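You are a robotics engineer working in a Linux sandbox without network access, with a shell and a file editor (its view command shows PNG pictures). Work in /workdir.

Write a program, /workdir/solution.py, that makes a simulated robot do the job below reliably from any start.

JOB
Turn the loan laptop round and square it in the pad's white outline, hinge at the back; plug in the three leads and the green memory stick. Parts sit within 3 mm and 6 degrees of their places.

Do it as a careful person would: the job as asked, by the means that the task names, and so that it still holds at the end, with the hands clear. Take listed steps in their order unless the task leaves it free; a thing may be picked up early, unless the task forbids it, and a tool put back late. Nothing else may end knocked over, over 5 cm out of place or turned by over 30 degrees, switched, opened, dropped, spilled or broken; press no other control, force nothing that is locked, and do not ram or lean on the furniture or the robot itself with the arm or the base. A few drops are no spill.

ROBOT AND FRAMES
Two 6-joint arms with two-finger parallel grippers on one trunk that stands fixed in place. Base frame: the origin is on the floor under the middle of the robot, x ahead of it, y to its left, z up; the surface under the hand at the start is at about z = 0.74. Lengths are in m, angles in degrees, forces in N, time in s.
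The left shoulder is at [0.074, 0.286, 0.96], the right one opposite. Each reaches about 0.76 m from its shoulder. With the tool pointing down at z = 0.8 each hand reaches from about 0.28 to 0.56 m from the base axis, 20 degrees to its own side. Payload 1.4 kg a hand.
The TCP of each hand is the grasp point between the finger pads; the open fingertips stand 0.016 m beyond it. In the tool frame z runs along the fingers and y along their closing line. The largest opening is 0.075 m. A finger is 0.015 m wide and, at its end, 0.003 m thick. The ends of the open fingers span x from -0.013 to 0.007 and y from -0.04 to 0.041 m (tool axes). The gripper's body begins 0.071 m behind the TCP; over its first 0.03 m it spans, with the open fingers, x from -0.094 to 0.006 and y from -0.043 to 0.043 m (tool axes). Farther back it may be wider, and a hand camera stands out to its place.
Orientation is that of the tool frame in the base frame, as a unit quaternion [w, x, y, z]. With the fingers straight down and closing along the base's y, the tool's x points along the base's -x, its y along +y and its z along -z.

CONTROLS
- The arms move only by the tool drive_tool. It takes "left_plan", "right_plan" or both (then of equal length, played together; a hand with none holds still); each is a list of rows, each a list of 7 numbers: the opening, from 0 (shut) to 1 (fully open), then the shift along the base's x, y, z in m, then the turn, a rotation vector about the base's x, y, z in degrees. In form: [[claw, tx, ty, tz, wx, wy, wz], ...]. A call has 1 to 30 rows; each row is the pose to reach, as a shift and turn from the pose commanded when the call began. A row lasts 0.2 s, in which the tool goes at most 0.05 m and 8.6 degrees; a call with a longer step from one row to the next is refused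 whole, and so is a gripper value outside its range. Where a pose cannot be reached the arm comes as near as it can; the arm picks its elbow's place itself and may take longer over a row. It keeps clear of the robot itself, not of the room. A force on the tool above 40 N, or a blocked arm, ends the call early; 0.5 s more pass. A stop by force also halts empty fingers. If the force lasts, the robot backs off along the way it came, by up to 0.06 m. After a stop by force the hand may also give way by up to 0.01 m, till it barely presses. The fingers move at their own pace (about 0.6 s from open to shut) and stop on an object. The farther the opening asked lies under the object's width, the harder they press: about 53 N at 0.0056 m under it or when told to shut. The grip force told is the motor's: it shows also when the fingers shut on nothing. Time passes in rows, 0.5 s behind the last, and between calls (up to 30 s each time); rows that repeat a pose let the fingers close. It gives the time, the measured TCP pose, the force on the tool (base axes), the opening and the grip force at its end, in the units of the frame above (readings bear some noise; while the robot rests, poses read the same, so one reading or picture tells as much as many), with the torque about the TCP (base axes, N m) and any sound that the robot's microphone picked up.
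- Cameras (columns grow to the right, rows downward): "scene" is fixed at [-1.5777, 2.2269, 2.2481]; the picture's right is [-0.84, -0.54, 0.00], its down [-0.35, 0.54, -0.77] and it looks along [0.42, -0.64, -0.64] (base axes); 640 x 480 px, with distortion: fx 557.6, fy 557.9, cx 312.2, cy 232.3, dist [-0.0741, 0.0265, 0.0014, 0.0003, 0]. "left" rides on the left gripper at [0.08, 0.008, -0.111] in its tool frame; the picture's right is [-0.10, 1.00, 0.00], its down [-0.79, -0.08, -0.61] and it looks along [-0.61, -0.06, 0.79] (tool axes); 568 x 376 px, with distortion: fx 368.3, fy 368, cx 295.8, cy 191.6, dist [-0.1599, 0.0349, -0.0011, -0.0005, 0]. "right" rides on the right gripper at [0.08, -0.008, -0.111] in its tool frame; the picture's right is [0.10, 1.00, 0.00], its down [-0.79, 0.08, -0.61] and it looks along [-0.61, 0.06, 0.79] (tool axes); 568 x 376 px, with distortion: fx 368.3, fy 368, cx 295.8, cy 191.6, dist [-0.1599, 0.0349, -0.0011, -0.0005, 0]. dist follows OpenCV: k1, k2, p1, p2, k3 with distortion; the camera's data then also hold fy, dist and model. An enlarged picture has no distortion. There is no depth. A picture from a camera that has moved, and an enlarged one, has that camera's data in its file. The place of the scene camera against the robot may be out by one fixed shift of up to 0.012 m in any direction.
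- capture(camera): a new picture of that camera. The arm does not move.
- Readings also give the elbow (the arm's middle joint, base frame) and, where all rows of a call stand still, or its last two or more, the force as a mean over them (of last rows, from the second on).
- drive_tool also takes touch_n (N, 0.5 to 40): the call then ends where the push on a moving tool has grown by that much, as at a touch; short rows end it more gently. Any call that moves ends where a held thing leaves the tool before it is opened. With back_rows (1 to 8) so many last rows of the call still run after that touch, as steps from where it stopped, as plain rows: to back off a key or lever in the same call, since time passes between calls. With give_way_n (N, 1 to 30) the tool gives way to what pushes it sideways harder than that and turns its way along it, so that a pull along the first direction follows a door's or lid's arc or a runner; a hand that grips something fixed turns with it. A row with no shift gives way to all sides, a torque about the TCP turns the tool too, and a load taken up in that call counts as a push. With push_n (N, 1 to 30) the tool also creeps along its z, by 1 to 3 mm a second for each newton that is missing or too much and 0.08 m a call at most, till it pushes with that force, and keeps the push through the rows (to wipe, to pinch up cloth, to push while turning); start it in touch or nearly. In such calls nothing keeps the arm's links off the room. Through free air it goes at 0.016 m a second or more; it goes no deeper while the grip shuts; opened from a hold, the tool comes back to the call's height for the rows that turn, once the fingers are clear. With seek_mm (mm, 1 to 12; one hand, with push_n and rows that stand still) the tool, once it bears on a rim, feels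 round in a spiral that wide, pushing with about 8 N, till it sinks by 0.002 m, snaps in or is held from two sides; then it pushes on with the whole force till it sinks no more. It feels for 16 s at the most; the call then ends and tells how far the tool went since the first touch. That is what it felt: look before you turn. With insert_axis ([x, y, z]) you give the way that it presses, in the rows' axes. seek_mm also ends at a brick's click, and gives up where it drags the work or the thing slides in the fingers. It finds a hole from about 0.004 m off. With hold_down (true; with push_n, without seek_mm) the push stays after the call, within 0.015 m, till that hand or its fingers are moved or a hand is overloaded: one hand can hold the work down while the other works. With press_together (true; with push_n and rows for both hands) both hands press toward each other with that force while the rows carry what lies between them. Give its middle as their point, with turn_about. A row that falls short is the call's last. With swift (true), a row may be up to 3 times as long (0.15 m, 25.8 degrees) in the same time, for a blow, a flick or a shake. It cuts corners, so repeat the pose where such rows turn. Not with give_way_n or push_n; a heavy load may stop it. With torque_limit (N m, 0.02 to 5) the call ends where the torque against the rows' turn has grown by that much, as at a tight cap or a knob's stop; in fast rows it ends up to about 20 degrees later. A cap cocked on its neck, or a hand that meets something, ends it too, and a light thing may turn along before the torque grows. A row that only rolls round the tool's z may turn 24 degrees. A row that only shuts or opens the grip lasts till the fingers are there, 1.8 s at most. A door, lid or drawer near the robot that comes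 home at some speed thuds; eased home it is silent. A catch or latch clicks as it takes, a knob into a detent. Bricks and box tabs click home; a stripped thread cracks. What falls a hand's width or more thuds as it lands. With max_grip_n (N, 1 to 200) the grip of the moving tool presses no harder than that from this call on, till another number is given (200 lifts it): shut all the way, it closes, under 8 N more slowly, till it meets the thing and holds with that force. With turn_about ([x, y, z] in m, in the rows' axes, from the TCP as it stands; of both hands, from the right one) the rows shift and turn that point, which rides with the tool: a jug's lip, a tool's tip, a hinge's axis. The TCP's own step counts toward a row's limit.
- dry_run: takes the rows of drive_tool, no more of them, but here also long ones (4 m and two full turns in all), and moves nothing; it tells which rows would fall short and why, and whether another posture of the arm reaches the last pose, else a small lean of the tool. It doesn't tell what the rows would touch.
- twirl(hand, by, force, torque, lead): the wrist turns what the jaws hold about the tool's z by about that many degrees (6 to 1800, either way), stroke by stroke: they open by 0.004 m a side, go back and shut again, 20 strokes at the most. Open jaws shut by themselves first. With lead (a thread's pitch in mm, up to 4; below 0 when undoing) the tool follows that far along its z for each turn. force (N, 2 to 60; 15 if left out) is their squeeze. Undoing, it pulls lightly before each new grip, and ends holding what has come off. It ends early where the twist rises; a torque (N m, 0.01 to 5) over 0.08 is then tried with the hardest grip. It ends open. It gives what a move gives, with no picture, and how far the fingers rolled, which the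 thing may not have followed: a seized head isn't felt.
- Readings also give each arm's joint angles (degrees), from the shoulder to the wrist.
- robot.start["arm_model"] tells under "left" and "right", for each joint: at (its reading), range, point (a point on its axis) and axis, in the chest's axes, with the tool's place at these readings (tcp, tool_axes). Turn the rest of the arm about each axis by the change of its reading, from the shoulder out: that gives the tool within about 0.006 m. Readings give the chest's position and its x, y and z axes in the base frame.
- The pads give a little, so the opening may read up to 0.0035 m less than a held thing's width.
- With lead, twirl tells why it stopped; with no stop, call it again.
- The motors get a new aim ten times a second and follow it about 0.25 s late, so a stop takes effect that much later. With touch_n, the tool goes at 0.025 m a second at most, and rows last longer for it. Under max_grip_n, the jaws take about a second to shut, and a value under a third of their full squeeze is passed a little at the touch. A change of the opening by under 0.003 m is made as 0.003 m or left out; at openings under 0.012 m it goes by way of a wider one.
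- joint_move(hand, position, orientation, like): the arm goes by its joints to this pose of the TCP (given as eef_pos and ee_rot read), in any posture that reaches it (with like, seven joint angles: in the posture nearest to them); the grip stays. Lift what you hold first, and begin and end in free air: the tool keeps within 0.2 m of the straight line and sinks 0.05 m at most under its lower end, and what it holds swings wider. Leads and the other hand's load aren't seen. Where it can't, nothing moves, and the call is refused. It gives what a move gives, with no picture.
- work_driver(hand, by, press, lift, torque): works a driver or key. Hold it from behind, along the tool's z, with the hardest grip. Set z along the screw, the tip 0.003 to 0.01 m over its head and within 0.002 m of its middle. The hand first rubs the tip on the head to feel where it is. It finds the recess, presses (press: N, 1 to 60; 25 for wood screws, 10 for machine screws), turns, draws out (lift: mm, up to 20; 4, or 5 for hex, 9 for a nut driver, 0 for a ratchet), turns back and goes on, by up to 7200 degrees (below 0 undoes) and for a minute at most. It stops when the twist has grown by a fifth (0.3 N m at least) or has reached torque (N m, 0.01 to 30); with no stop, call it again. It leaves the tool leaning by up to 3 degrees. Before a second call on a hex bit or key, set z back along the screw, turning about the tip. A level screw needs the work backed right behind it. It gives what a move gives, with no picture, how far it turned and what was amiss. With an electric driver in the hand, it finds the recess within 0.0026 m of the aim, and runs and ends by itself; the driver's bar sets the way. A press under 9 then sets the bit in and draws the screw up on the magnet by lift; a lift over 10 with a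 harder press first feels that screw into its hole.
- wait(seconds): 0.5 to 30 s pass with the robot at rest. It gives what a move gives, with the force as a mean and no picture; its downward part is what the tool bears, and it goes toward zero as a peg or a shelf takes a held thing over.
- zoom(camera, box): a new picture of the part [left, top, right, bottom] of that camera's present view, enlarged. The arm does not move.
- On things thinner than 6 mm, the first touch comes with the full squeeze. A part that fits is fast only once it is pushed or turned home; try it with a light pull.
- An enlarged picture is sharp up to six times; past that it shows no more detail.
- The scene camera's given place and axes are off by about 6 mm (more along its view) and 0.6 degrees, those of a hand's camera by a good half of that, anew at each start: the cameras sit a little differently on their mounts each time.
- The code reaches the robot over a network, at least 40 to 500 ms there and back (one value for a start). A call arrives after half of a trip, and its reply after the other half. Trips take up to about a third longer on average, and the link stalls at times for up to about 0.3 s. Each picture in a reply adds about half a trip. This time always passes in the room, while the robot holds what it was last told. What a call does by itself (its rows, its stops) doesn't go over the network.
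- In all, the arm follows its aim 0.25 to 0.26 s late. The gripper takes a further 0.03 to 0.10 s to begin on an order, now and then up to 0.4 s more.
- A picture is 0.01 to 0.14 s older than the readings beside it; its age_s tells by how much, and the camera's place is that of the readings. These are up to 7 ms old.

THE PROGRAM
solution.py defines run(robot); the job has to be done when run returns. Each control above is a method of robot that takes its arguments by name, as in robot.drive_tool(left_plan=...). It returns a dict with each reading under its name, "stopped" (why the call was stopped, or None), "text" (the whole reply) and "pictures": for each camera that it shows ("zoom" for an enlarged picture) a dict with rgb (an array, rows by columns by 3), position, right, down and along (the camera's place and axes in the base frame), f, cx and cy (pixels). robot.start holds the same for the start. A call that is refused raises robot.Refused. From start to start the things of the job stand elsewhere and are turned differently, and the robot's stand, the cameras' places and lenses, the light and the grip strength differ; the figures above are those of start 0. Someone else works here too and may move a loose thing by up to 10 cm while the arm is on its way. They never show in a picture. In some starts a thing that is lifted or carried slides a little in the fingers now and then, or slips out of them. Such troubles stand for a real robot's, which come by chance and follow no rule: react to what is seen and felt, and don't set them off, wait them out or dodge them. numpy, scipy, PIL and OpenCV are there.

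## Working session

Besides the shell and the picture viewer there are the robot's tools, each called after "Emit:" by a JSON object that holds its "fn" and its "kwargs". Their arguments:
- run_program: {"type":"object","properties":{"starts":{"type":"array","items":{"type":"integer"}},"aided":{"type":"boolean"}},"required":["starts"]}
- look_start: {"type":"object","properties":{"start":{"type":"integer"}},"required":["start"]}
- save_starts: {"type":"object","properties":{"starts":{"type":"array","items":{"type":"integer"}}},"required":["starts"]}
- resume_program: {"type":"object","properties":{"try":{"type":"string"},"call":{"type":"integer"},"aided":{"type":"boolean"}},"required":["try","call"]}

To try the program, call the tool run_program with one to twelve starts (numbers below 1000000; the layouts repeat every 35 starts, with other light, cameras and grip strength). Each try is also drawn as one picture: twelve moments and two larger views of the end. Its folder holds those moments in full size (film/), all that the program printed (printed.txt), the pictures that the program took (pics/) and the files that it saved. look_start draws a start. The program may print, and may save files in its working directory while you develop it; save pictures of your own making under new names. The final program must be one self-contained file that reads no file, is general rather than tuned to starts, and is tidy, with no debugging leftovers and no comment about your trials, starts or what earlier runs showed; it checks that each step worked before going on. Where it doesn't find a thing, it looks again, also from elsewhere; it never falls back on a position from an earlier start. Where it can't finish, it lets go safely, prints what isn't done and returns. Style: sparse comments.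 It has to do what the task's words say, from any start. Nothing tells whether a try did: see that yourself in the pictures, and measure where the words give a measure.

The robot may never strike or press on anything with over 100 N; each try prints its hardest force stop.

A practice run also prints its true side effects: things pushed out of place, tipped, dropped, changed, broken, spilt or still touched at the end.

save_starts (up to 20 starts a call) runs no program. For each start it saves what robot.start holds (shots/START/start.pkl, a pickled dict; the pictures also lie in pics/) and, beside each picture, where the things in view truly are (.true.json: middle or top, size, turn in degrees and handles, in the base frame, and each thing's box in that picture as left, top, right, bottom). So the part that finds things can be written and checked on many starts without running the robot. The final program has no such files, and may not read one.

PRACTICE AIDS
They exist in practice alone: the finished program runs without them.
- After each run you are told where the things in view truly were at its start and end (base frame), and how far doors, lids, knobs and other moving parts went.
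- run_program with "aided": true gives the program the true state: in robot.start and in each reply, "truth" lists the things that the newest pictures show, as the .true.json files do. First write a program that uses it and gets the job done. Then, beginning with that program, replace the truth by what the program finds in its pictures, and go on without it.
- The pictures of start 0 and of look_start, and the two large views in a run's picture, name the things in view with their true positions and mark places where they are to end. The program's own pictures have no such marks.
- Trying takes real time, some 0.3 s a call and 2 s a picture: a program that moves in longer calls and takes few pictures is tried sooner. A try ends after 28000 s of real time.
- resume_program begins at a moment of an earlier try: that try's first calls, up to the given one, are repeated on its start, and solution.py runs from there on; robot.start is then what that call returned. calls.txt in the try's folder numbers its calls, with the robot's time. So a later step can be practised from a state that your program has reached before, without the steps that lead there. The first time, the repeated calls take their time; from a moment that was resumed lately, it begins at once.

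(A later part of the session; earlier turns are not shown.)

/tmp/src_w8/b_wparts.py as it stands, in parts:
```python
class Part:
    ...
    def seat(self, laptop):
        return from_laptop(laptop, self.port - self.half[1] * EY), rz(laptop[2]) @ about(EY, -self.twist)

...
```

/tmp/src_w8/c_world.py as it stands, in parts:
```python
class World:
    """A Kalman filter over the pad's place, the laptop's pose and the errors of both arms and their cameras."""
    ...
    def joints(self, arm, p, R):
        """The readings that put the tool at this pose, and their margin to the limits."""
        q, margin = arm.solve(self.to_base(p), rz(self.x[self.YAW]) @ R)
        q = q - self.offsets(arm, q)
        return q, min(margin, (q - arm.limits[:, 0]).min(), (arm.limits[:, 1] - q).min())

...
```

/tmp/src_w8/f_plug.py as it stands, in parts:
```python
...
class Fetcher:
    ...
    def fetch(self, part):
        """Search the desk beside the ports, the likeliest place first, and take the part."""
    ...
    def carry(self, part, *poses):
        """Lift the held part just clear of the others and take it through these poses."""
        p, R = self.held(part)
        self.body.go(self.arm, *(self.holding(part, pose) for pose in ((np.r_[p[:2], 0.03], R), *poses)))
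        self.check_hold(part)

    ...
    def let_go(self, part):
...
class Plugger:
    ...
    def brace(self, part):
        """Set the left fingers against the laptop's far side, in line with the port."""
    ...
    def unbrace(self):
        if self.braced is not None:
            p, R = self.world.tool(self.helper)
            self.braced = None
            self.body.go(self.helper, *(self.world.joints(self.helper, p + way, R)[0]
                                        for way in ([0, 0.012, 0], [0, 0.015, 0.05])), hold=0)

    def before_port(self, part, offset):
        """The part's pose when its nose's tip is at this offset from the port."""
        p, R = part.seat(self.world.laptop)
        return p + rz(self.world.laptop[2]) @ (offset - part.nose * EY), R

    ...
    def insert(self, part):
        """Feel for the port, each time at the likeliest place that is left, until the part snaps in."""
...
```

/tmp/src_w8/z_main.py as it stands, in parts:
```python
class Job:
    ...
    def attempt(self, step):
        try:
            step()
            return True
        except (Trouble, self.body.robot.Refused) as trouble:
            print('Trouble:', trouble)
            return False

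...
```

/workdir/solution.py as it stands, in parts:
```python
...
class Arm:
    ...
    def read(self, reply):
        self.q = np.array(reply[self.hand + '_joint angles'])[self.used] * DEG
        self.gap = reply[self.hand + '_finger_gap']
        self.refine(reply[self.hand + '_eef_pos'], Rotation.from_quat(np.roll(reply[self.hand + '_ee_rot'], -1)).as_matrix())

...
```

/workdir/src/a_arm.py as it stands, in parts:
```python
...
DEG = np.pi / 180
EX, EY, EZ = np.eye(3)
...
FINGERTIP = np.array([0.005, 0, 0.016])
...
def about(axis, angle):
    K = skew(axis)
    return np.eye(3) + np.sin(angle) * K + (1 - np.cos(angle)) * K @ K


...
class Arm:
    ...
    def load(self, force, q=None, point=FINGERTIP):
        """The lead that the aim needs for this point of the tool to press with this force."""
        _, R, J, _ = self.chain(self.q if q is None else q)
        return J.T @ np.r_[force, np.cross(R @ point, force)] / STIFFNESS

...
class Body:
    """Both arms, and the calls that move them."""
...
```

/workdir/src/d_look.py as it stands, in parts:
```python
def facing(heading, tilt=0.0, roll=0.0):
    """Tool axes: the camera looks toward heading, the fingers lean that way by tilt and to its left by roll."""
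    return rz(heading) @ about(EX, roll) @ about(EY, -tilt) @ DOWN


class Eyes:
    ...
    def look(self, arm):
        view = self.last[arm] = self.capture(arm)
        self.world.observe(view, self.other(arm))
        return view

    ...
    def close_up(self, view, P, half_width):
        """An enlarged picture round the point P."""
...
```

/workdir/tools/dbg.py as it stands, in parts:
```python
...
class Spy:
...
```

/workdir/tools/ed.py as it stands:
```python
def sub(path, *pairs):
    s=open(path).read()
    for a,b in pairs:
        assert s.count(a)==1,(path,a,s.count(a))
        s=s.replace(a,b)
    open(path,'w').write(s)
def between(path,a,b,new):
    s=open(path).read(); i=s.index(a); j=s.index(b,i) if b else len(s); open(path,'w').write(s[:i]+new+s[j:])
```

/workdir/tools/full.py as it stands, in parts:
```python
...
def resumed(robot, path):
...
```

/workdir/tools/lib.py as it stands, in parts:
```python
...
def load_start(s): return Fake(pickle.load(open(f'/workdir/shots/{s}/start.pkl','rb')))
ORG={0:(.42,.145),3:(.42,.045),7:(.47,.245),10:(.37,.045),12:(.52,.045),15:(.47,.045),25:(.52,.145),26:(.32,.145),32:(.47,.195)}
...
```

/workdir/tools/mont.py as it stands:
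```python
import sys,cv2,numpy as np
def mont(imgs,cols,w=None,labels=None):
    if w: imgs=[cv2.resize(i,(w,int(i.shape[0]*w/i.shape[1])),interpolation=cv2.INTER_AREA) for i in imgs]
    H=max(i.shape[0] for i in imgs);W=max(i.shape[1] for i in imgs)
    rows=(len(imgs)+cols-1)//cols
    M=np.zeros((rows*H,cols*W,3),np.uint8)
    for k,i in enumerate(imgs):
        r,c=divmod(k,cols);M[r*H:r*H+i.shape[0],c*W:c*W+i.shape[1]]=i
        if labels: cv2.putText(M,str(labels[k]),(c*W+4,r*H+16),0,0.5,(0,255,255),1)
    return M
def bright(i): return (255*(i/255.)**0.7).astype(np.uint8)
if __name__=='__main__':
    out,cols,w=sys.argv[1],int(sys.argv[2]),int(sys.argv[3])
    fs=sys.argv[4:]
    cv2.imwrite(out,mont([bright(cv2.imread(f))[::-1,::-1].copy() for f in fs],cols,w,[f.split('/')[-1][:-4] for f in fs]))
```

Emit:
{"fn": "run_program", "kwargs": {"starts": [319,320,321,322,323,324,325,326,327,328,329,330], "aided": true}}

```text
start 319: the program ran to its end; ended at 434 s after 289 calls; force stops 0; side effects: none; picture: runs/045_start319/film.png
truly, at the start (base frame, m): loan laptop middle [0.41, 0.19, 0.751], turned -159.0 degrees; black power plug middle [0.511, -0.14, 0.746], turned 6.0 degrees; yellow network plug middle [0.407, -0.201, 0.746], turned -2.0 degrees; white screen plug middle [0.358, -0.152, 0.745], turned 0.0 degrees; green memory stick middle [0.291, -0.166, 0.745], turned -13.0 degrees; loan laptop lid middle [0.41, 0.192, 0.764], turned to -0.0 degrees (shut 0.0, open 110.0); white screen lead middle [0.495, -0.307, 0.743]; yellow network lead middle [0.539, -0.283, 0.743]; black power lead middle [0.589, -0.212, 0.743]
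truly, at the end (base frame, m): loan laptop middle [0.371, 0.145, 0.751], turned -89.0 degrees; black power plug middle [0.456, -0.031, 0.752], turned 4.0 degrees; yellow network plug middle [0.403, -0.03, 0.752], turned 1.0 degrees; white screen plug middle [0.351, -0.034, 0.752], turned 1.0 degrees; green memory stick middle [0.299, -0.035, 0.752], turned 1.0 degrees; loan laptop lid middle [0.37, 0.145, 0.764], turned to -0.0 degrees (shut 0.0, open 110.0); white screen lead middle [0.488, -0.23, 0.743]; yellow network lead middle [0.53, -0.181, 0.744]
truly, parts that move: loan laptop lid turns from 0 (shut) to 110 (open) degrees: -0 at the start, -0 to -0 on the way, -0 at the end
END lap [1.5 0.4] 0.4 true (array([ 1., -0.]), 1.0) [1, 1, 1, 1] 434 s 289 calls b15+ y15+ w12+ g12+ strokes 6 picks 4 scans 5

start 320: the program ran to its end; ended at 390 s after 298 calls; force stops 0; side effects: none; picture: runs/045_start320/film.png
truly, at the start (base frame, m): loan laptop middle [0.385, 0.329, 0.751], turned -131.0 degrees; black power plug middle [0.485, -0.106, 0.746], turned -6.0 degrees; yellow network plug middle [0.423, -0.119, 0.746], turned 6.0 degrees; white screen plug middle [0.374, -0.111, 0.745], turned -8.0 degrees; loan laptop lid middle [0.384, 0.33, 0.764], turned to -0.0 degrees (shut 0.0, open 110.0); white screen lead middle [0.497, -0.262, 0.743]; yellow network lead middle [0.544, -0.223, 0.743]
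truly, at the end (base frame, m): loan laptop middle [0.371, 0.194, 0.751], turned -90.0 degrees; black power plug middle [0.453, 0.017, 0.752], turned 3.0 degrees; yellow network plug middle [0.4, 0.019, 0.752], turned 1.0 degrees; white screen plug middle [0.348, 0.016, 0.752], turned 0.0 degrees; green memory stick middle [0.296, 0.016, 0.752], turned 0.0 degrees; loan laptop lid middle [0.369, 0.194, 0.764], turned to -0.0 degrees (shut 0.0, open 110.0); white screen lead middle [0.486, -0.178, 0.744]
truly, parts that move: loan laptop lid turns from 0 (shut) to 110 (open) degrees: -0 at the start, -0 to -0 on the way, -0 at the end
END lap [ 1.1 -0.3] -0.3 true (array([ 1., -1.]), 0.0) [1, 1, 1, 1] 390 s 298 calls b12+ y15+ w12+ g9+ strokes 5 picks 5 scans 6

start 321: the program ran to its end; ended at 367 s after 292 calls; force stops 0; side effects: none; picture: runs/045_start321/film.png
truly, at the start (base frame, m): loan laptop middle [0.39, 0.31, 0.751], turned -77.0 degrees; black power plug middle [0.503, -0.087, 0.746], turned -1.0 degrees; yellow network plug middle [0.398, -0.076, 0.746], turned -6.0 degrees; white screen plug middle [0.348, -0.03, 0.745], turned 0.0 degrees; green memory stick middle [0.301, -0.092, 0.745], turned 22.0 degrees; loan laptop lid middle [0.389, 0.31, 0.764], turned to -0.0 degrees (shut 0.0, open 110.0); white screen lead middle [0.493, -0.194, 0.743]; chair base leaflet middle [0.729, -0.61, 0.873], turned -90.0 degrees; yellow network lead middle [0.532, -0.167, 0.743]; loan desk leaflet middle [0.734, 0.37, 0.873], turned -90.0 degrees
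truly, at the end (base frame, m): loan laptop middle [0.37, 0.244, 0.751], turned -90.0 degrees; black power plug middle [0.453, 0.067, 0.752], turned 3.0 degrees; yellow network plug middle [0.401, 0.069, 0.752], turned 0.0 degrees; white screen plug middle [0.349, 0.065, 0.752], turned 0.0 degrees; green memory stick middle [0.296, 0.064, 0.751], turned 0.0 degrees; loan laptop lid middle [0.368, 0.244, 0.764], turned to -0.0 degrees (shut 0.0, open 110.0); white screen lead middle [0.489, -0.131, 0.744]
truly, parts that move: loan laptop lid turns from 0 (shut) to 110 (open) degrees: -0 at the start, -0 to -0 on the way, -0 at the end
END lap [-0.  -0.8] 0.1 true (array([-0., -1.]), 0.0) [1, 1, 1, 1] 367 s 292 calls b18+ y15+ w9+ g15+ strokes 6 picks 4 scans 5

start 322: the program ran to its end; ended at 559 s after 330 calls; force stops 0; side effects: none; picture: runs/045_start322/film.png
truly, at the start (base frame, m): loan laptop middle [0.483, 0.454, 0.751], turned 124.0 degrees; black power plug middle [0.624, -0.051, 0.746], turned 4.0 degrees; yellow network plug middle [0.479, -0.036, 0.746], turned -8.0 degrees; white screen plug middle [0.427, -0.076, 0.745], turned -6.0 degrees; green memory stick middle [0.385, -0.127, 0.745], turned 19.0 degrees; white screen lead middle [0.586, -0.213, 0.743]; loan laptop lid middle [0.484, 0.454, 0.764], turned to -0.0 degrees (shut 0.0, open 110.0)
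truly, at the end (base frame, m): loan laptop middle [0.471, 0.245, 0.751], turned -90.0 degrees; black power plug middle [0.553, 0.067, 0.752], turned 3.0 degrees; yellow network plug middle [0.5, 0.069, 0.752], turned -1.0 degrees; white screen plug middle [0.448, 0.066, 0.752], turned 0.0 degrees; green memory stick middle [0.396, 0.066, 0.752], turned 0.0 degrees; loan laptop lid middle [0.47, 0.245, 0.764], turned to -0.0 degrees (shut 0.0, open 110.0)
truly, parts that move: loan laptop lid turns from 0 (shut) to 110 (open) degrees: -0 at the start, -0 to -0 on the way, -0 at the end
END lap [1.2 0.3] -0.3 true (array([1., 0.]), 0.0) [1, 1, 1, 1] 558 s 330 calls b12+ y15+ w15+ g18+ strokes 10 picks 4 scans 6

start 323: the program ran to its end; ended at 498 s after 294 calls; force stops 0; side effects: none; picture: runs/045_start323/film.png
truly, at the start (base frame, m): loan laptop middle [0.369, 0.267, 0.751], turned -74.0 degrees; black power plug middle [0.485, -0.036, 0.746], turned -3.0 degrees; yellow network plug middle [0.437, -0.051, 0.746], turned 6.0 degrees; white screen plug middle [0.37, -0.04, 0.745], turned 2.0 degrees; green memory stick middle [0.26, -0.042, 0.745], turned 29.0 degrees; loan laptop lid middle [0.368, 0.267, 0.764], turned to -0.0 degrees (shut 0.0, open 110.0); white screen lead middle [0.498, -0.202, 0.743]; yellow network lead middle [0.547, -0.166, 0.743]; black power lead middle [0.576, -0.104, 0.743]; loan desk leaflet middle [0.725, 0.429, 0.873], turned -89.0 degrees
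truly, at the end (base frame, m): loan laptop middle [0.37, 0.245, 0.751], turned -90.0 degrees; black power plug middle [0.454, 0.068, 0.752], turned 3.0 degrees; yellow network plug middle [0.401, 0.07, 0.752], turned 1.0 degrees; white screen plug middle [0.349, 0.066, 0.752], turned 0.0 degrees; green memory stick middle [0.297, 0.065, 0.751], turned 1.0 degrees; loan laptop lid middle [0.369, 0.245, 0.764], turned to -0.0 degrees (shut 0.0, open 110.0); white screen lead middle [0.487, -0.129, 0.744]
truly, parts that move: loan laptop lid turns from 0 (shut) to 110 (open) degrees: -0 at the start, -0 to -0 on the way, -0 at the end
END lap [0.5 0. ] 0.2 true (array([-0.,  0.]), 0.0) [1, 1, 1, 1] 498 s 294 calls b12+ y15+ w9+ g15+ strokes 5 picks 4 scans 5

start 324: the program ran to its end; ended at 498 s after 350 calls; force stops 0; side effects: none; picture: runs/045_start324/film.png
truly, at the start (base frame, m): loan laptop middle [0.339, 0.28, 0.751], turned -170.0 degrees; black power plug middle [0.484, -0.077, 0.746], turned -8.0 degrees; yellow network plug middle [0.422, -0.12, 0.746], turned -3.0 degrees; white screen plug middle [0.369, -0.096, 0.745], turned -3.0 degrees; loan laptop lid middle [0.339, 0.281, 0.764], turned to -0.0 degrees (shut 0.0, open 110.0); white screen lead middle [0.497, -0.255, 0.743]; yellow network lead middle [0.54, -0.22, 0.743]; black power lead middle [0.574, -0.148, 0.743]; loan desk leaflet middle [0.731, 0.312, 0.873], turned -89.0 degrees
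truly, at the end (base frame, m): loan laptop middle [0.37, 0.194, 0.751], turned -90.0 degrees; black power plug middle [0.453, 0.018, 0.752], turned 3.0 degrees; yellow network plug middle [0.401, 0.019, 0.752], turned 1.0 degrees; white screen plug middle [0.349, 0.016, 0.752], turned 0.0 degrees; green memory stick middle [0.296, 0.015, 0.751], turned 1.0 degrees; loan laptop lid middle [0.368, 0.194, 0.764], turned to -0.0 degrees (shut 0.0, open 110.0); white screen lead middle [0.486, -0.179, 0.743]
truly, parts that move: loan laptop lid turns from 0 (shut) to 110 (open) degrees: -0 at the start, -0 to -0 on the way, -0 at the end
END lap [-0.1 -0.5] 0.1 true (array([-0., -1.]), 0.0) [1, 1, 1, 1] 498 s 350 calls b18+ y15+ w15+ g12- g15+ strokes 8 picks 4 scans 5

start 325: the program ran to its end; ended at 574 s after 351 calls; force stops 0; side effects: none; picture: runs/045_start325/film.png
truly, at the start (base frame, m): loan laptop middle [0.411, 0.143, 0.751], turned -107.0 degrees; black power plug middle [0.479, -0.269, 0.746], turned 7.0 degrees; yellow network plug middle [0.436, -0.301, 0.746], turned 7.0 degrees; white screen plug middle [0.343, -0.299, 0.745], turned 6.0 degrees; green memory stick middle [0.234, -0.24, 0.745], turned -16.0 degrees; loan laptop lid middle [0.41, 0.144, 0.764], turned to -0.0 degrees (shut 0.0, open 110.0); white screen lead middle [0.496, -0.431, 0.743]; yellow network lead middle [0.555, -0.392, 0.743]; black power lead middle [0.581, -0.318, 0.743]
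truly, at the end (base frame, m): loan laptop middle [0.371, 0.044, 0.751], turned -90.0 degrees; black power plug middle [0.454, -0.133, 0.752], turned 3.0 degrees; yellow network plug middle [0.402, -0.131, 0.752], turned 2.0 degrees; white screen plug middle [0.349, -0.134, 0.752], turned 0.0 degrees; green memory stick middle [0.297, -0.135, 0.752], turned 0.0 degrees; white screen lead middle [0.486, -0.329, 0.743]; yellow network lead middle [0.529, -0.281, 0.744]; black power lead middle [0.571, -0.236, 0.745]; loan laptop lid middle [0.37, 0.044, 0.764], turned to -0.0 degrees (shut 0.0, open 110.0)
truly, parts that move: loan laptop lid turns from 0 (shut) to 110 (open) degrees: -0 at the start, -0 to -0 on the way, -0 at the end
END lap [ 0.7 -1.1] 0.1 true (array([ 1., -1.]), 0.0) [1, 1, 1, 1] 574 s 351 calls b12+ y15+ w9+ g12- g12- g12+ strokes 6 picks 5 scans 5

start 326: the program ran to its end; ended at 535 s after 334 calls; force stops 0; side effects: none; picture: runs/045_start326/film.png
truly, at the start (base frame, m): loan laptop middle [0.433, 0.291, 0.751], turned 104.0 degrees; black power plug middle [0.578, -0.205, 0.746], turned -5.0 degrees; yellow network plug middle [0.538, -0.235, 0.746], turned 5.0 degrees; white screen plug middle [0.468, -0.221, 0.745], turned 1.0 degrees; green memory stick middle [0.359, -0.266, 0.745], turned -14.0 degrees; loan laptop lid middle [0.435, 0.292, 0.764], turned to -0.0 degrees (shut 0.0, open 110.0); white screen lead middle [0.6, -0.369, 0.743]; yellow network lead middle [0.652, -0.334, 0.743]
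truly, at the end (base frame, m): loan laptop middle [0.471, 0.096, 0.751], turned -90.0 degrees; white screen plug middle [0.448, -0.082, 0.752], turned 0.0 degrees; green memory stick middle [0.396, -0.083, 0.752], turned -1.0 degrees; white screen lead middle [0.585, -0.277, 0.743]; loan laptop lid middle [0.47, 0.096, 0.764], turned to -0.0 degrees (shut 0.0, open 110.0)
truly, parts that move: loan laptop lid turns from 0 (shut) to 110 (open) degrees: -0 at the start, -0 to -0 on the way, -0 at the end
END lap [0.9 0.8] -0.3 true (array([1., 1.]), 0.0) [1, 1, 1, 1] 535 s 334 calls b15+ y15+ w12+ g12+ strokes 11 picks 4 scans 6

start 327: the program ran to its end; ended at 547 s after 334 calls; force stops 0; side effects: none; picture: runs/045_start327/film.png
truly, at the start (base frame, m): loan laptop middle [0.531, 0.08, 0.751], turned 74.0 degrees; black power plug middle [0.674, -0.258, 0.746], turned 0.0 degrees; yellow network plug middle [0.536, -0.249, 0.746], turned -2.0 degrees; white screen plug middle [0.489, -0.281, 0.745], turned 4.0 degrees; green memory stick middle [0.396, -0.25, 0.745], turned -16.0 degrees; loan laptop lid middle [0.532, 0.08, 0.764], turned to -0.0 degrees (shut 0.0, open 110.0); white screen lead middle [0.642, -0.42, 0.743]; yellow network lead middle [0.677, -0.351, 0.743]
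truly, at the end (base frame, m): loan laptop middle [0.52, 0.046, 0.751], turned -90.0 degrees; white screen plug middle [0.499, -0.133, 0.752], turned 0.0 degrees; green memory stick middle [0.446, -0.134, 0.752], turned 0.0 degrees
truly, parts that move: loan laptop lid turns from 0 (shut) to 110 (open) degrees: -0 at the start, -0 to -0 on the way, -0 at the end
END lap [-0.4  0.2] 0.0 true (array([0., 1.]), 0.0) [1, 1, 1, 1] 547 s 334 calls b12+ y12+ w15+ g12+ strokes 10 picks 4 scans 5

start 328: the program ran to its end; ended at 485 s after 350 calls; force stops 0; side effects: none; picture: runs/045_start328/film.png
truly, at the start (base frame, m): loan laptop middle [0.539, 0.406, 0.751], turned -70.0 degrees; black power plug middle [0.58, -0.19, 0.746], turned 0.0 degrees; yellow network plug middle [0.519, -0.154, 0.746], turned 3.0 degrees; white screen plug middle [0.455, -0.202, 0.745], turned -6.0 degrees; green memory stick middle [0.286, -0.169, 0.745], turned 12.0 degrees; white screen lead middle [0.595, -0.331, 0.743]; yellow network lead middle [0.64, -0.263, 0.743]; black power lead middle [0.681, -0.227, 0.743]; loan laptop lid middle [0.538, 0.405, 0.764], turned to -0.0 degrees (shut 0.0, open 110.0)
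truly, at the end (base frame, m): loan laptop middle [0.471, 0.145, 0.751], turned -90.0 degrees; white screen plug middle [0.449, -0.034, 0.752], turned 0.0 degrees; green memory stick middle [0.397, -0.034, 0.752], turned 0.0 degrees; loan laptop lid middle [0.47, 0.145, 0.764], turned to -0.0 degrees (shut 0.0, open 110.0)
truly, parts that move: loan laptop lid turns from 0 (shut) to 110 (open) degrees: -0 at the start, -0 to -0 on the way, -0 at the end
END lap [ 1.2 -0.4] -0.2 true (array([ 1., -0.]), 0.0) [1, 1, 1, 1] 484 s 350 calls b18+ y15+ w15+ g12+ strokes 11 picks 4 scans 5

start 329: the program ran to its end; ended at 436 s after 310 calls; force stops 0; side effects: none; picture: runs/045_start329/film.png
truly, at the start (base frame, m): loan laptop middle [0.397, 0.17, 0.751], turned 146.0 degrees; black power plug middle [0.507, -0.088, 0.746], turned -1.0 degrees; yellow network plug middle [0.436, -0.135, 0.746], turned -8.0 degrees; white screen plug middle [0.385, -0.076, 0.745], turned -6.0 degrees; green memory stick middle [0.297, -0.155, 0.745], turned 35.0 degrees; loan laptop lid middle [0.398, 0.171, 0.764], turned to -0.0 degrees (shut 0.0, open 110.0); white screen lead middle [0.5, -0.245, 0.743]; yellow network lead middle [0.545, -0.229, 0.743]; black power lead middle [0.585, -0.159, 0.743]
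truly, at the end (base frame, m): loan laptop middle [0.37, 0.196, 0.751], turned -90.0 degrees; yellow network plug middle [0.401, 0.021, 0.752], turned 1.0 degrees; white screen plug middle [0.349, 0.018, 0.752], turned 0.0 degrees; green memory stick middle [0.297, 0.017, 0.752], turned 0.0 degrees; loan laptop lid middle [0.369, 0.196, 0.764], turned to -0.0 degrees (shut 0.0, open 110.0); white screen lead middle [0.487, -0.178, 0.744]
truly, parts that move: loan laptop lid turns from 0 (shut) to 110 (open) degrees: -0 at the start, -0 to -0 on the way, -0 at the end
END lap [0.3 1.3] 0.1 true (array([-0.,  1.]), 0.0) [1, 1, 1, 1] 436 s 310 calls b15+ y15+ w12+ g15+ strokes 9 picks 4 scans 5

start 330: the program ran to its end; ended at 580 s after 414 calls; force stops 0; side effects: none; picture: runs/045_start330/film.png
truly, at the start (base frame, m): loan laptop middle [0.506, 0.166, 0.751], turned 86.0 degrees; black power plug middle [0.611, -0.268, 0.746], turned 2.0 degrees; yellow network plug middle [0.516, -0.24, 0.746], turned 4.0 degrees; white screen plug middle [0.445, -0.285, 0.745], turned -1.0 degrees; green memory stick middle [0.383, -0.231, 0.745], turned 32.0 degrees; loan laptop lid middle [0.507, 0.166, 0.764], turned to -0.0 degrees (shut 0.0, open 110.0); white screen lead middle [0.592, -0.422, 0.743]; yellow network lead middle [0.638, -0.356, 0.743]
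truly, at the end (base frame, m): loan laptop middle [0.47, 0.045, 0.751], turned -90.0 degrees; white screen plug middle [0.449, -0.134, 0.752], turned 0.0 degrees; green memory stick middle [0.396, -0.135, 0.752], turned 0.0 degrees; white screen lead middle [0.586, -0.328, 0.743]
truly, parts that move: loan laptop lid turns from 0 (shut) to 110 (open) degrees: -0 at the start, -0 to -0 on the way, -0 at the end
END lap [ 0.2 -0.3] -0.0 true (array([-0.,  0.]), 0.0) [1, 1, 1, 1] 580 s 414 calls b18+ y15+ w12+ g15+ strokes 16 picks 5 scans 6
```

```bash
cd /workdir && for d in runs/04[45]_*; do echo -n "${d##*start}:$(grep -m1 -o 'twist [0-9]*.*' $d/trace.txt | sed 's/  */ /g') $(grep 'seen_home black' $d/trace.txt | tail -1 | sed 's/.*\]), //')"; echo; done; cat > /tmp/a.py <<'E'
import pickle
for r in ('045_start322','045_start327','045_start319'):
    log=pickle.load(open(f'/workdir/runs/{r}/log.pkl','rb'))
    T=[t for n,k,rep in log for t in (rep.get('truth') or []) if t['name']=='black power plug']
    print(r,T[-1])
E
python3 /tmp/a.py | cut -c1-600
```

```text
131:twist 0 q [ 32.7 40.2 103.5 19.4 66.8 -56.9] 3.0, 90)
303:twist 0 q [ 21. 45.3 94. 31.1 61.1 -67.7] 3.0, 90)
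312:twist 8 q [ 26.7 63. 62.2 27.5 57.9 -64.3] 4.0, 90)
313:twist 0 q [ 29.5 63.4 58.3 43.9 63.7 -59.3] 2.0, 90)
314:twist 0 q [ 25.3 58.2 68.8 40.2 63.5 -62.9] 3.0, 90)
315:twist 0 q [ 24.8 53.7 76.5 32.6 61.2 -60.2] 4.0, 91)
316:twist 0 q [ 33.4 51.4 81.8 29.9 65.1 -53.4] 3.0, 90)
317:twist 0 q [ 32.5 50.2 83.7 28.5 63.8 -52.2] 3.0, 90)
318:twist 0 q [ 14.1 47.8 87.8 31.9 60. -76.7] 3.0, 91)
331:twist 0 q [ 23.5 42.4 98.8 24.1 64.7 -68.9] 3.0, 90)
338:twist 0 q [ 21.1 45.4 93.6 30.9 61. -67.4] 3.0, 90)
96:twist 0 q [ 32.3 39.7 104.7 19. 67.2 -56.1] 3.0, 90)
319:twist 0 q [ 27.5 48.2 88.4 29.5 62.8 -62.4] 4.0, 90)
320:twist 0 q [ 34.2 51.3 82.2 28.1 67.1 -52.7] 3.0, 90)
321:twist 0 q [ 36.7 59.4 66.7 38.2 64.7 -47.7] 3.0, 90)
322:twist 16 q [ 30.4 63.8 62. 21.8 61.5 -58.9] 3.0, 90)
323:twist 0 q [ 39.2 58.3 68.4 33.4 69.2 -49.3] 3.0, 90)
324:twist 0 q [ 33.2 50.7 83.1 27.6 63.2 -53.5] 3.0, 90)
325:twist 0 q [ 21.3 43.2 95. 34.5 74.3 -72.7] 3.0, 90)
326:twist 4 q [ 15.5 62. 64.1 39.9 55.1 -69.1] 3.0, 90)
327:twist 12 q [ 12.3 63.2 58.8 40.1 63.4 -78.7] 3.0, 90)
328:twist 4 q [ 20.2 60.2 67.2 31.3 54. -62. ] 2.0, 90)
329:twist 0 q [ 32.7 50.9 82.7 27.6 62.2 -51.6] 3.0, 90)
330:twist 0 q [ 16. 61.7 59.7 49.8 69.1 -75.9] 3.0, 90)
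045_start322 {'name': 'black power plug', 'centre': [0.553, 0.067, 0.752], 'size': [0.013, 0.013, 0.05], 'yaw': 3.0, 'tilt': 90, 'foot_top_z': [0.744, 0.76]}
045_start327 {'name': 'black power plug', 'centre': [0.603, -0.131, 0.752], 'size': [0.013, 0.013, 0.05], 'yaw': 3.0, 'tilt': 90, 'foot_top_z': [0.744, 0.76]}
045_start319 {'name': 'black power plug', 'centre': [0.456, -0.031, 0.752], 'size': [0.013, 0.013, 0.05], 'yaw': 4.0, 'tilt': 90, 'foot_top_z': [0.745, 0.759]}
```

```bash
cd /workdir && cat > /tmp/a.py <<'E'
from lib import *
b=Body(load_start(26)); w=World(b); a=b.right
for part in w.parts[:2]:
  for s in (7,12,25,32,11,13,21):
    w.x[:3]=*ORG[s],0.741; t=''
    for tilt in (14,22,30,38,46):
        t+=f' | {tilt}:'
        for tw in (0,4,8,16):
            R=about(EY,-tw*DEG)@facing(np.pi/2,tilt*DEG); q,m=w.joints(a,part.port-[0,0.02,0.005]-R@FINGERTIP,R); t+=f' {m/DEG:3.0f}'
    print(part.colour[0],'%2d'%s,t)
E
./py /tmp/a.py; for r in 045_start322 045_start327 044_start312; do ./sh $r 1 400 | grep -m2 hover; done
```

```text
b  7  | 14: -90 -83 -76 -63 | 22: -79 -72 -66   8 | 30: -70 -63  -5  24 | 38: -61   2  17  34 | 46:   6  19  28  41
b 12  | 14: -70 -62   4  31 | 22: -66 -58  14  37 | 30: -62   4  20  40 | 38: -59  10  24  40 | 46: -58  13  25  38
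b 25  | 14: -87 -78 -71  -3 | 22: -79 -71 -63  16 | 30: -72 -65 -57  26 | 38: -67 -59   9  32 | 46: -62   2  18  36
b 32  | 14: -76 -69 -62  16 | 22: -68 -60   6  30 | 30: -59   9  22  39 | 38:   9  22  32  46 | 46:  22  31  39  51
b 11  | 14:  -2  17  29  45 | 22:  14  27  36  51 | 30:  23  34  42  49 | 38:  30  39  46  48 | 46:  34  42  46  47
b 13  | 14: -65 -58  13  34 | 22: -58  13  25  42 | 30:  12  25  34  49 | 38:  23  33  41  54 | 46:  30  38  45  51
b 21  | 14: -71 -64 -58  21 | 22: -60   5  19  36 | 30:  13  24  32  46 | 38:  28  36  42  53 | 46:  38  44  50  59
y  7  | 14: -70 -63 -11  22 | 22: -59   7  20  36 | 30:  14  25  33  46 | 38:  29  37  43  54 | 46:  39  45  51  59
y 12  | 14:  19  30  39  48 | 22:  26  36  44  46 | 30:  31  40  44  44 | 38:  34  41  41  41 | 46:  37  39  39  39
y 25  | 14: -64  -9  14  35 | 22:  -8  15  27  43 | 30:  14  26  35  50 | 38:  24  34  41  54 | 46:  31  39  46  51
y 32  | 14:  -5  14  25  41 | 22:  19  29  37  50 | 30:  31  39  46  58 | 38:  41  47  53  61 | 46:  48  50  52  55
y 11  | 14:  36  44  51  56 | 22:  44  51  54  54 | 30:  49  52  52  52 | 38:  50  50  50  50 | 46:  44  45  46  49
y 13  | 14:  23  33  41  54 | 22:  34  42  49  59 | 30:  42  49  55  57 | 38:  49  55  57  56 | 46:  46  47  49  52
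y 21  | 14:   8  20  29  42 | 22:  27  35  42  53 | 30:  40  46  52  62 | 38:  50  55  60  69 | 46:  52  54  56  61
116 hover [ 153.2 -295.9 5.4] ([ 154.3, -289.8, 3.3], 4) ([ 154., -296., 5.], 4.0, 90) (38, -21, False)
165 hover [ 10. -281.7 4.7] ([ 9.3, -279.2, 4.5], -8) ([ 8.8, -282.5, 5. ], -8.0, 90) (38, 0, False)
133 hover [ 153.3 -302.7 5.4] ([ 153.3, -301. , 4. ], -1) ([ 154., -303., 5.], 0.0, 90) (30, -21, False)
182 hover [ 16.9 -294.5 4.6] ([ 15.3, -292.8, 4.3], -2) ([ 15.9, -295.5, 5. ], -2.0, 90) (38, 0, False)
76 hover [ 135.8 -296.7 5.4] ([ 135. , -291.9, 4.4], 3) ([ 135., -296., 5.], 3.0, 90) (38, -7, False)
128 hover [ 68.1 -292.1 4.4] ([ 65.5, -289.1, 3.9], 8) ([ 66.2, -291.5, 5. ], 8.0, 90) (30, 0, False)
```

```bash
cd /workdir && grep SNAP runs/045_start322/trace.txt | head -1; cat > /tmp/x.py <<'E'
def run(robot):
    robot = Spy(robot)
    job = resumed(robot, '/workdir/runs/045_start322/snap_plug_black_1.pkl'); g = job.plugger; part = job.world.parts[0]
    g.brace(part); g.fetcher.fetch(part); part.twist = 42 * DEG
    g.fetcher.carry(part, g.before_port(part, [0, -0.035, 0.03]))
    g.insert(part); print('snapped', job.body.snapped); g.fetcher.let_go(part); g.unbrace()
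    v = job.eyes.look(g.arm); z = job.eyes.close_up(v, part.seat(job.world.laptop)[0], 0.035)
    print(robot.truth['black power plug'], robot.truth['yellow network plug']); cv2.imwrite('z.png', z.rgb[::-1, ::-1, ::-1])
E
./mk /tmp/x.py
```

```text
SNAP plug_black_1 102
```

Emit:
{"fn": "resume_program", "kwargs": {"try": "045_start322", "call": 102, "aided": true}}

```text
start 322: the program ran to its end; ended at 294 s after 52 calls; force stops 0; side effects: none; picture: runs/046_start322/film.png
truly, at the start (base frame, m): loan laptop middle [0.483, 0.454, 0.751], turned 124.0 degrees; black power plug middle [0.624, -0.051, 0.746], turned 4.0 degrees; yellow network plug middle [0.479, -0.036, 0.746], turned -8.0 degrees; white screen plug middle [0.427, -0.076, 0.745], turned -6.0 degrees; green memory stick middle [0.385, -0.127, 0.745], turned 19.0 degrees; white screen lead middle [0.586, -0.213, 0.743]; loan laptop lid middle [0.484, 0.454, 0.764], turned to -0.0 degrees (shut 0.0, open 110.0)
truly, at the end (base frame, m): loan laptop middle [0.471, 0.245, 0.751], turned -90.0 degrees; black power plug middle [0.552, 0.067, 0.752], turned 2.0 degrees; black power lead middle [0.671, -0.035, 0.746]; loan laptop lid middle [0.47, 0.245, 0.764], turned to -0.0 degrees (shut 0.0, open 110.0); loan desk leaflet middle [0.834, 0.37, 0.873], turned -90.0 degrees
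truly, parts that move: loan laptop lid turns from 0 (shut) to 110 (open) degrees: -0 at the start, -0 to -0 on the way, -0 at the end
snapped True
{'name': 'black power plug', 'centre': [0.552, 0.067, 0.752], 'size': [0.013, 0.013, 0.05], 'yaw': 2.0, 'tilt': 89, 'foot_top_z': [0.743, 0.762]} {'name': 'yellow network plug', 'centre': [0.479, -0.036, 0.746], 'size': [0.015, 0.012, 0.053], 'yaw': -8.0, 'tilt': 90, 'foot_top_z': [0.74, 0.752]}
[ WARN:0@272.763] global loadsave.cpp:1063 imwrite_ Unsupported depth image for selected encoder is fallbacked to CV_8U.
```

```bash
cd /workdir && cat > /tmp/e.py <<'E'
from ed import *
sub('src/z_main.py',("except (Trouble, self.body.robot.Refused) as trouble:","except (Trouble, self.body.robot.Refused, ValueError, IndexError, cv2.error) as trouble:"))
E
./py /tmp/e.py; ./build src/z_main.py; awk 'length>127{print FILENAME":"FNR": "length}' src/*.py; cat > /tmp/u.py <<'E'
import ast,re,collections
src=open('/workdir/solution.py').read(); t=ast.parse(src)
words=collections.Counter(re.findall(r'[A-Za-z_]\w*',src))
for n in ast.walk(t):
    if isinstance(n,(ast.FunctionDef,ast.ClassDef)) and words[n.name]<2: print('unused def',n.name)
    if isinstance(n,ast.FunctionDef):
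        st={x.id for x in ast.walk(n) if isinstance(x,ast.Name) and isinstance(x.ctx,ast.Store)}|{a.arg for a in n.args.args}
        ld={x.id for x in ast.walk(n) if isinstance(x,ast.Name) and isinstance(x.ctx,ast.Load)}
        if st-ld-{'_','self'}: print(n.name,st-ld-{'_','self'})
st={x.attr for x in ast.walk(t) if isinstance(x,ast.Attribute) and isinstance(x.ctx,ast.Store)}|{x.id for x in ast.walk(t) if isinstance(x,ast.Name) and x.id.isupper() and len(x.id)>1}
ld={x.attr for x in ast.walk(t) if isinstance(x,ast.Attribute) and isinstance(x.ctx,ast.Load)}|{x.id for x in ast.walk(t) if isinstance(x,ast.Name) and isinstance(x.ctx,ast.Load)}
print(st-ld)
E
python3 /tmp/u.py; grep -n "pace\b" solution.py; grep -n "open(\|truth\|pickle\|imwrite\|#" solution.py; sed -n '/^class Pusher/,/def strain/p' solution.py | head -12
```

```text
src/b_wparts.py:118: 130
src/b_wparts.py:132: 128
src/b_wparts.py:161: 134
src/c_world.py:126: 130
src/c_world.py:144: 143
src/e_push.py:59: 128
src/e_push.py:152: 128
ramp {'p', 'R0', 'p0', 'R'}
set()
155:    def ramp(self, goal, least=1, start=None, pace=1.0):
160:        n = max(least, int(np.ceil(max(norm(speed[:3]) / 0.035, norm(speed[3:]) / (7 * DEG)) / pace)))
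237:    def go(self, arm, *path, hold=2, pace=1.0):
240:            aims += arm.ramp(q, start=aims[-1], pace=pace)
242:        self.play({arm: aims[1:] + arm.ramp(last, start=aims[-1], pace=pace)}, hold)
362:        for P in np.linspace(a, b, 12):
482:    a = np.linspace(0, np.pi / 2, 8)
548:        return np.column_stack([x, y])[np.linspace(0, len(x) - 1, min(count, len(x))).astype(int)]
669:            P += [a] * bend + list(np.linspace(a, b, run))
670:            N += list(unit(np.linspace(before, normal, bend + 2)[1:-1])) + [normal] * run
674:        boot = np.outer(-self.half[1] - np.linspace(0.001, 0.016, 6), EY) - camera
750:        line = lambda x, y0, y1, z=0.0: np.linspace([x, y0, z], [x, y1, z], 7)
768:            spine = view.behind(pose[0] + np.linspace([0, -0.01, 0.004], [0, 0.01, 0.004], 9) @ pose[1].T, self.half[2])
1210:        for axis, sign, share, slant in itertools.product((0, 1), (-1, 1), np.linspace(-1, 1, 9), (0, -0.2, 0.2)):
1301:                           for q, force in map(along, np.linspace(0, length + 0.005, 4)) for share in (0.6, 1.3)]
1329:        path = [along(s) for s in np.r_[np.linspace(0, length, 3 + int(length / 0.01)), length + 0.008]]
1352:            pace = 0.2 if left > 0.004 else 0.12
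1353:            strength += pace if step < 0.1 * left else pace / 3 if step < 0.3 * left else -0.2 if step > 0.8 * left else 0
1670:        grid = np.stack(np.meshgrid(*[np.linspace(-0.005, 0.005, 41)] * 2), -1)
801:            # the held part and the nearer finger may leave only the port's upper front corner in sight
824:        self.x[self.ORIGIN] = 0.4, 0.15, 0.74 - TABLE  # only where the search for the pad begins
class Pusher:
    """Moves the laptop by pushing at its sides with shut fingers."""

    GYRATION, FRICTION, HEIGHT, STAND_OFF = 0.155, 5.5, 0.0065, 0.016
    TILTS = (0.13, 0.2, 0.35, 0.47, 0.53, 0.585, 0.635), (-15, -3, 0, 11, 21, 32, 42)
    POSTURES = (), (0, 6), (1, 6), (1, 12)
    APPROACH, RETREAT = ((0.012, 0.045), (0.012, 0.022), (0.012, 0)), ((0.012, 0.002), (0.016, 0.02), (0.016, 0.05))

    def __init__(self, eyes):
        self.eyes, self.body, self.world = eyes, eyes.body, eyes.world
        rows = []
        for axis, sign, share, slant in itertools.product((0, 1), (-1, 1), np.linspace(-1, 1, 9), (0, -0.2, 0.2)):
```

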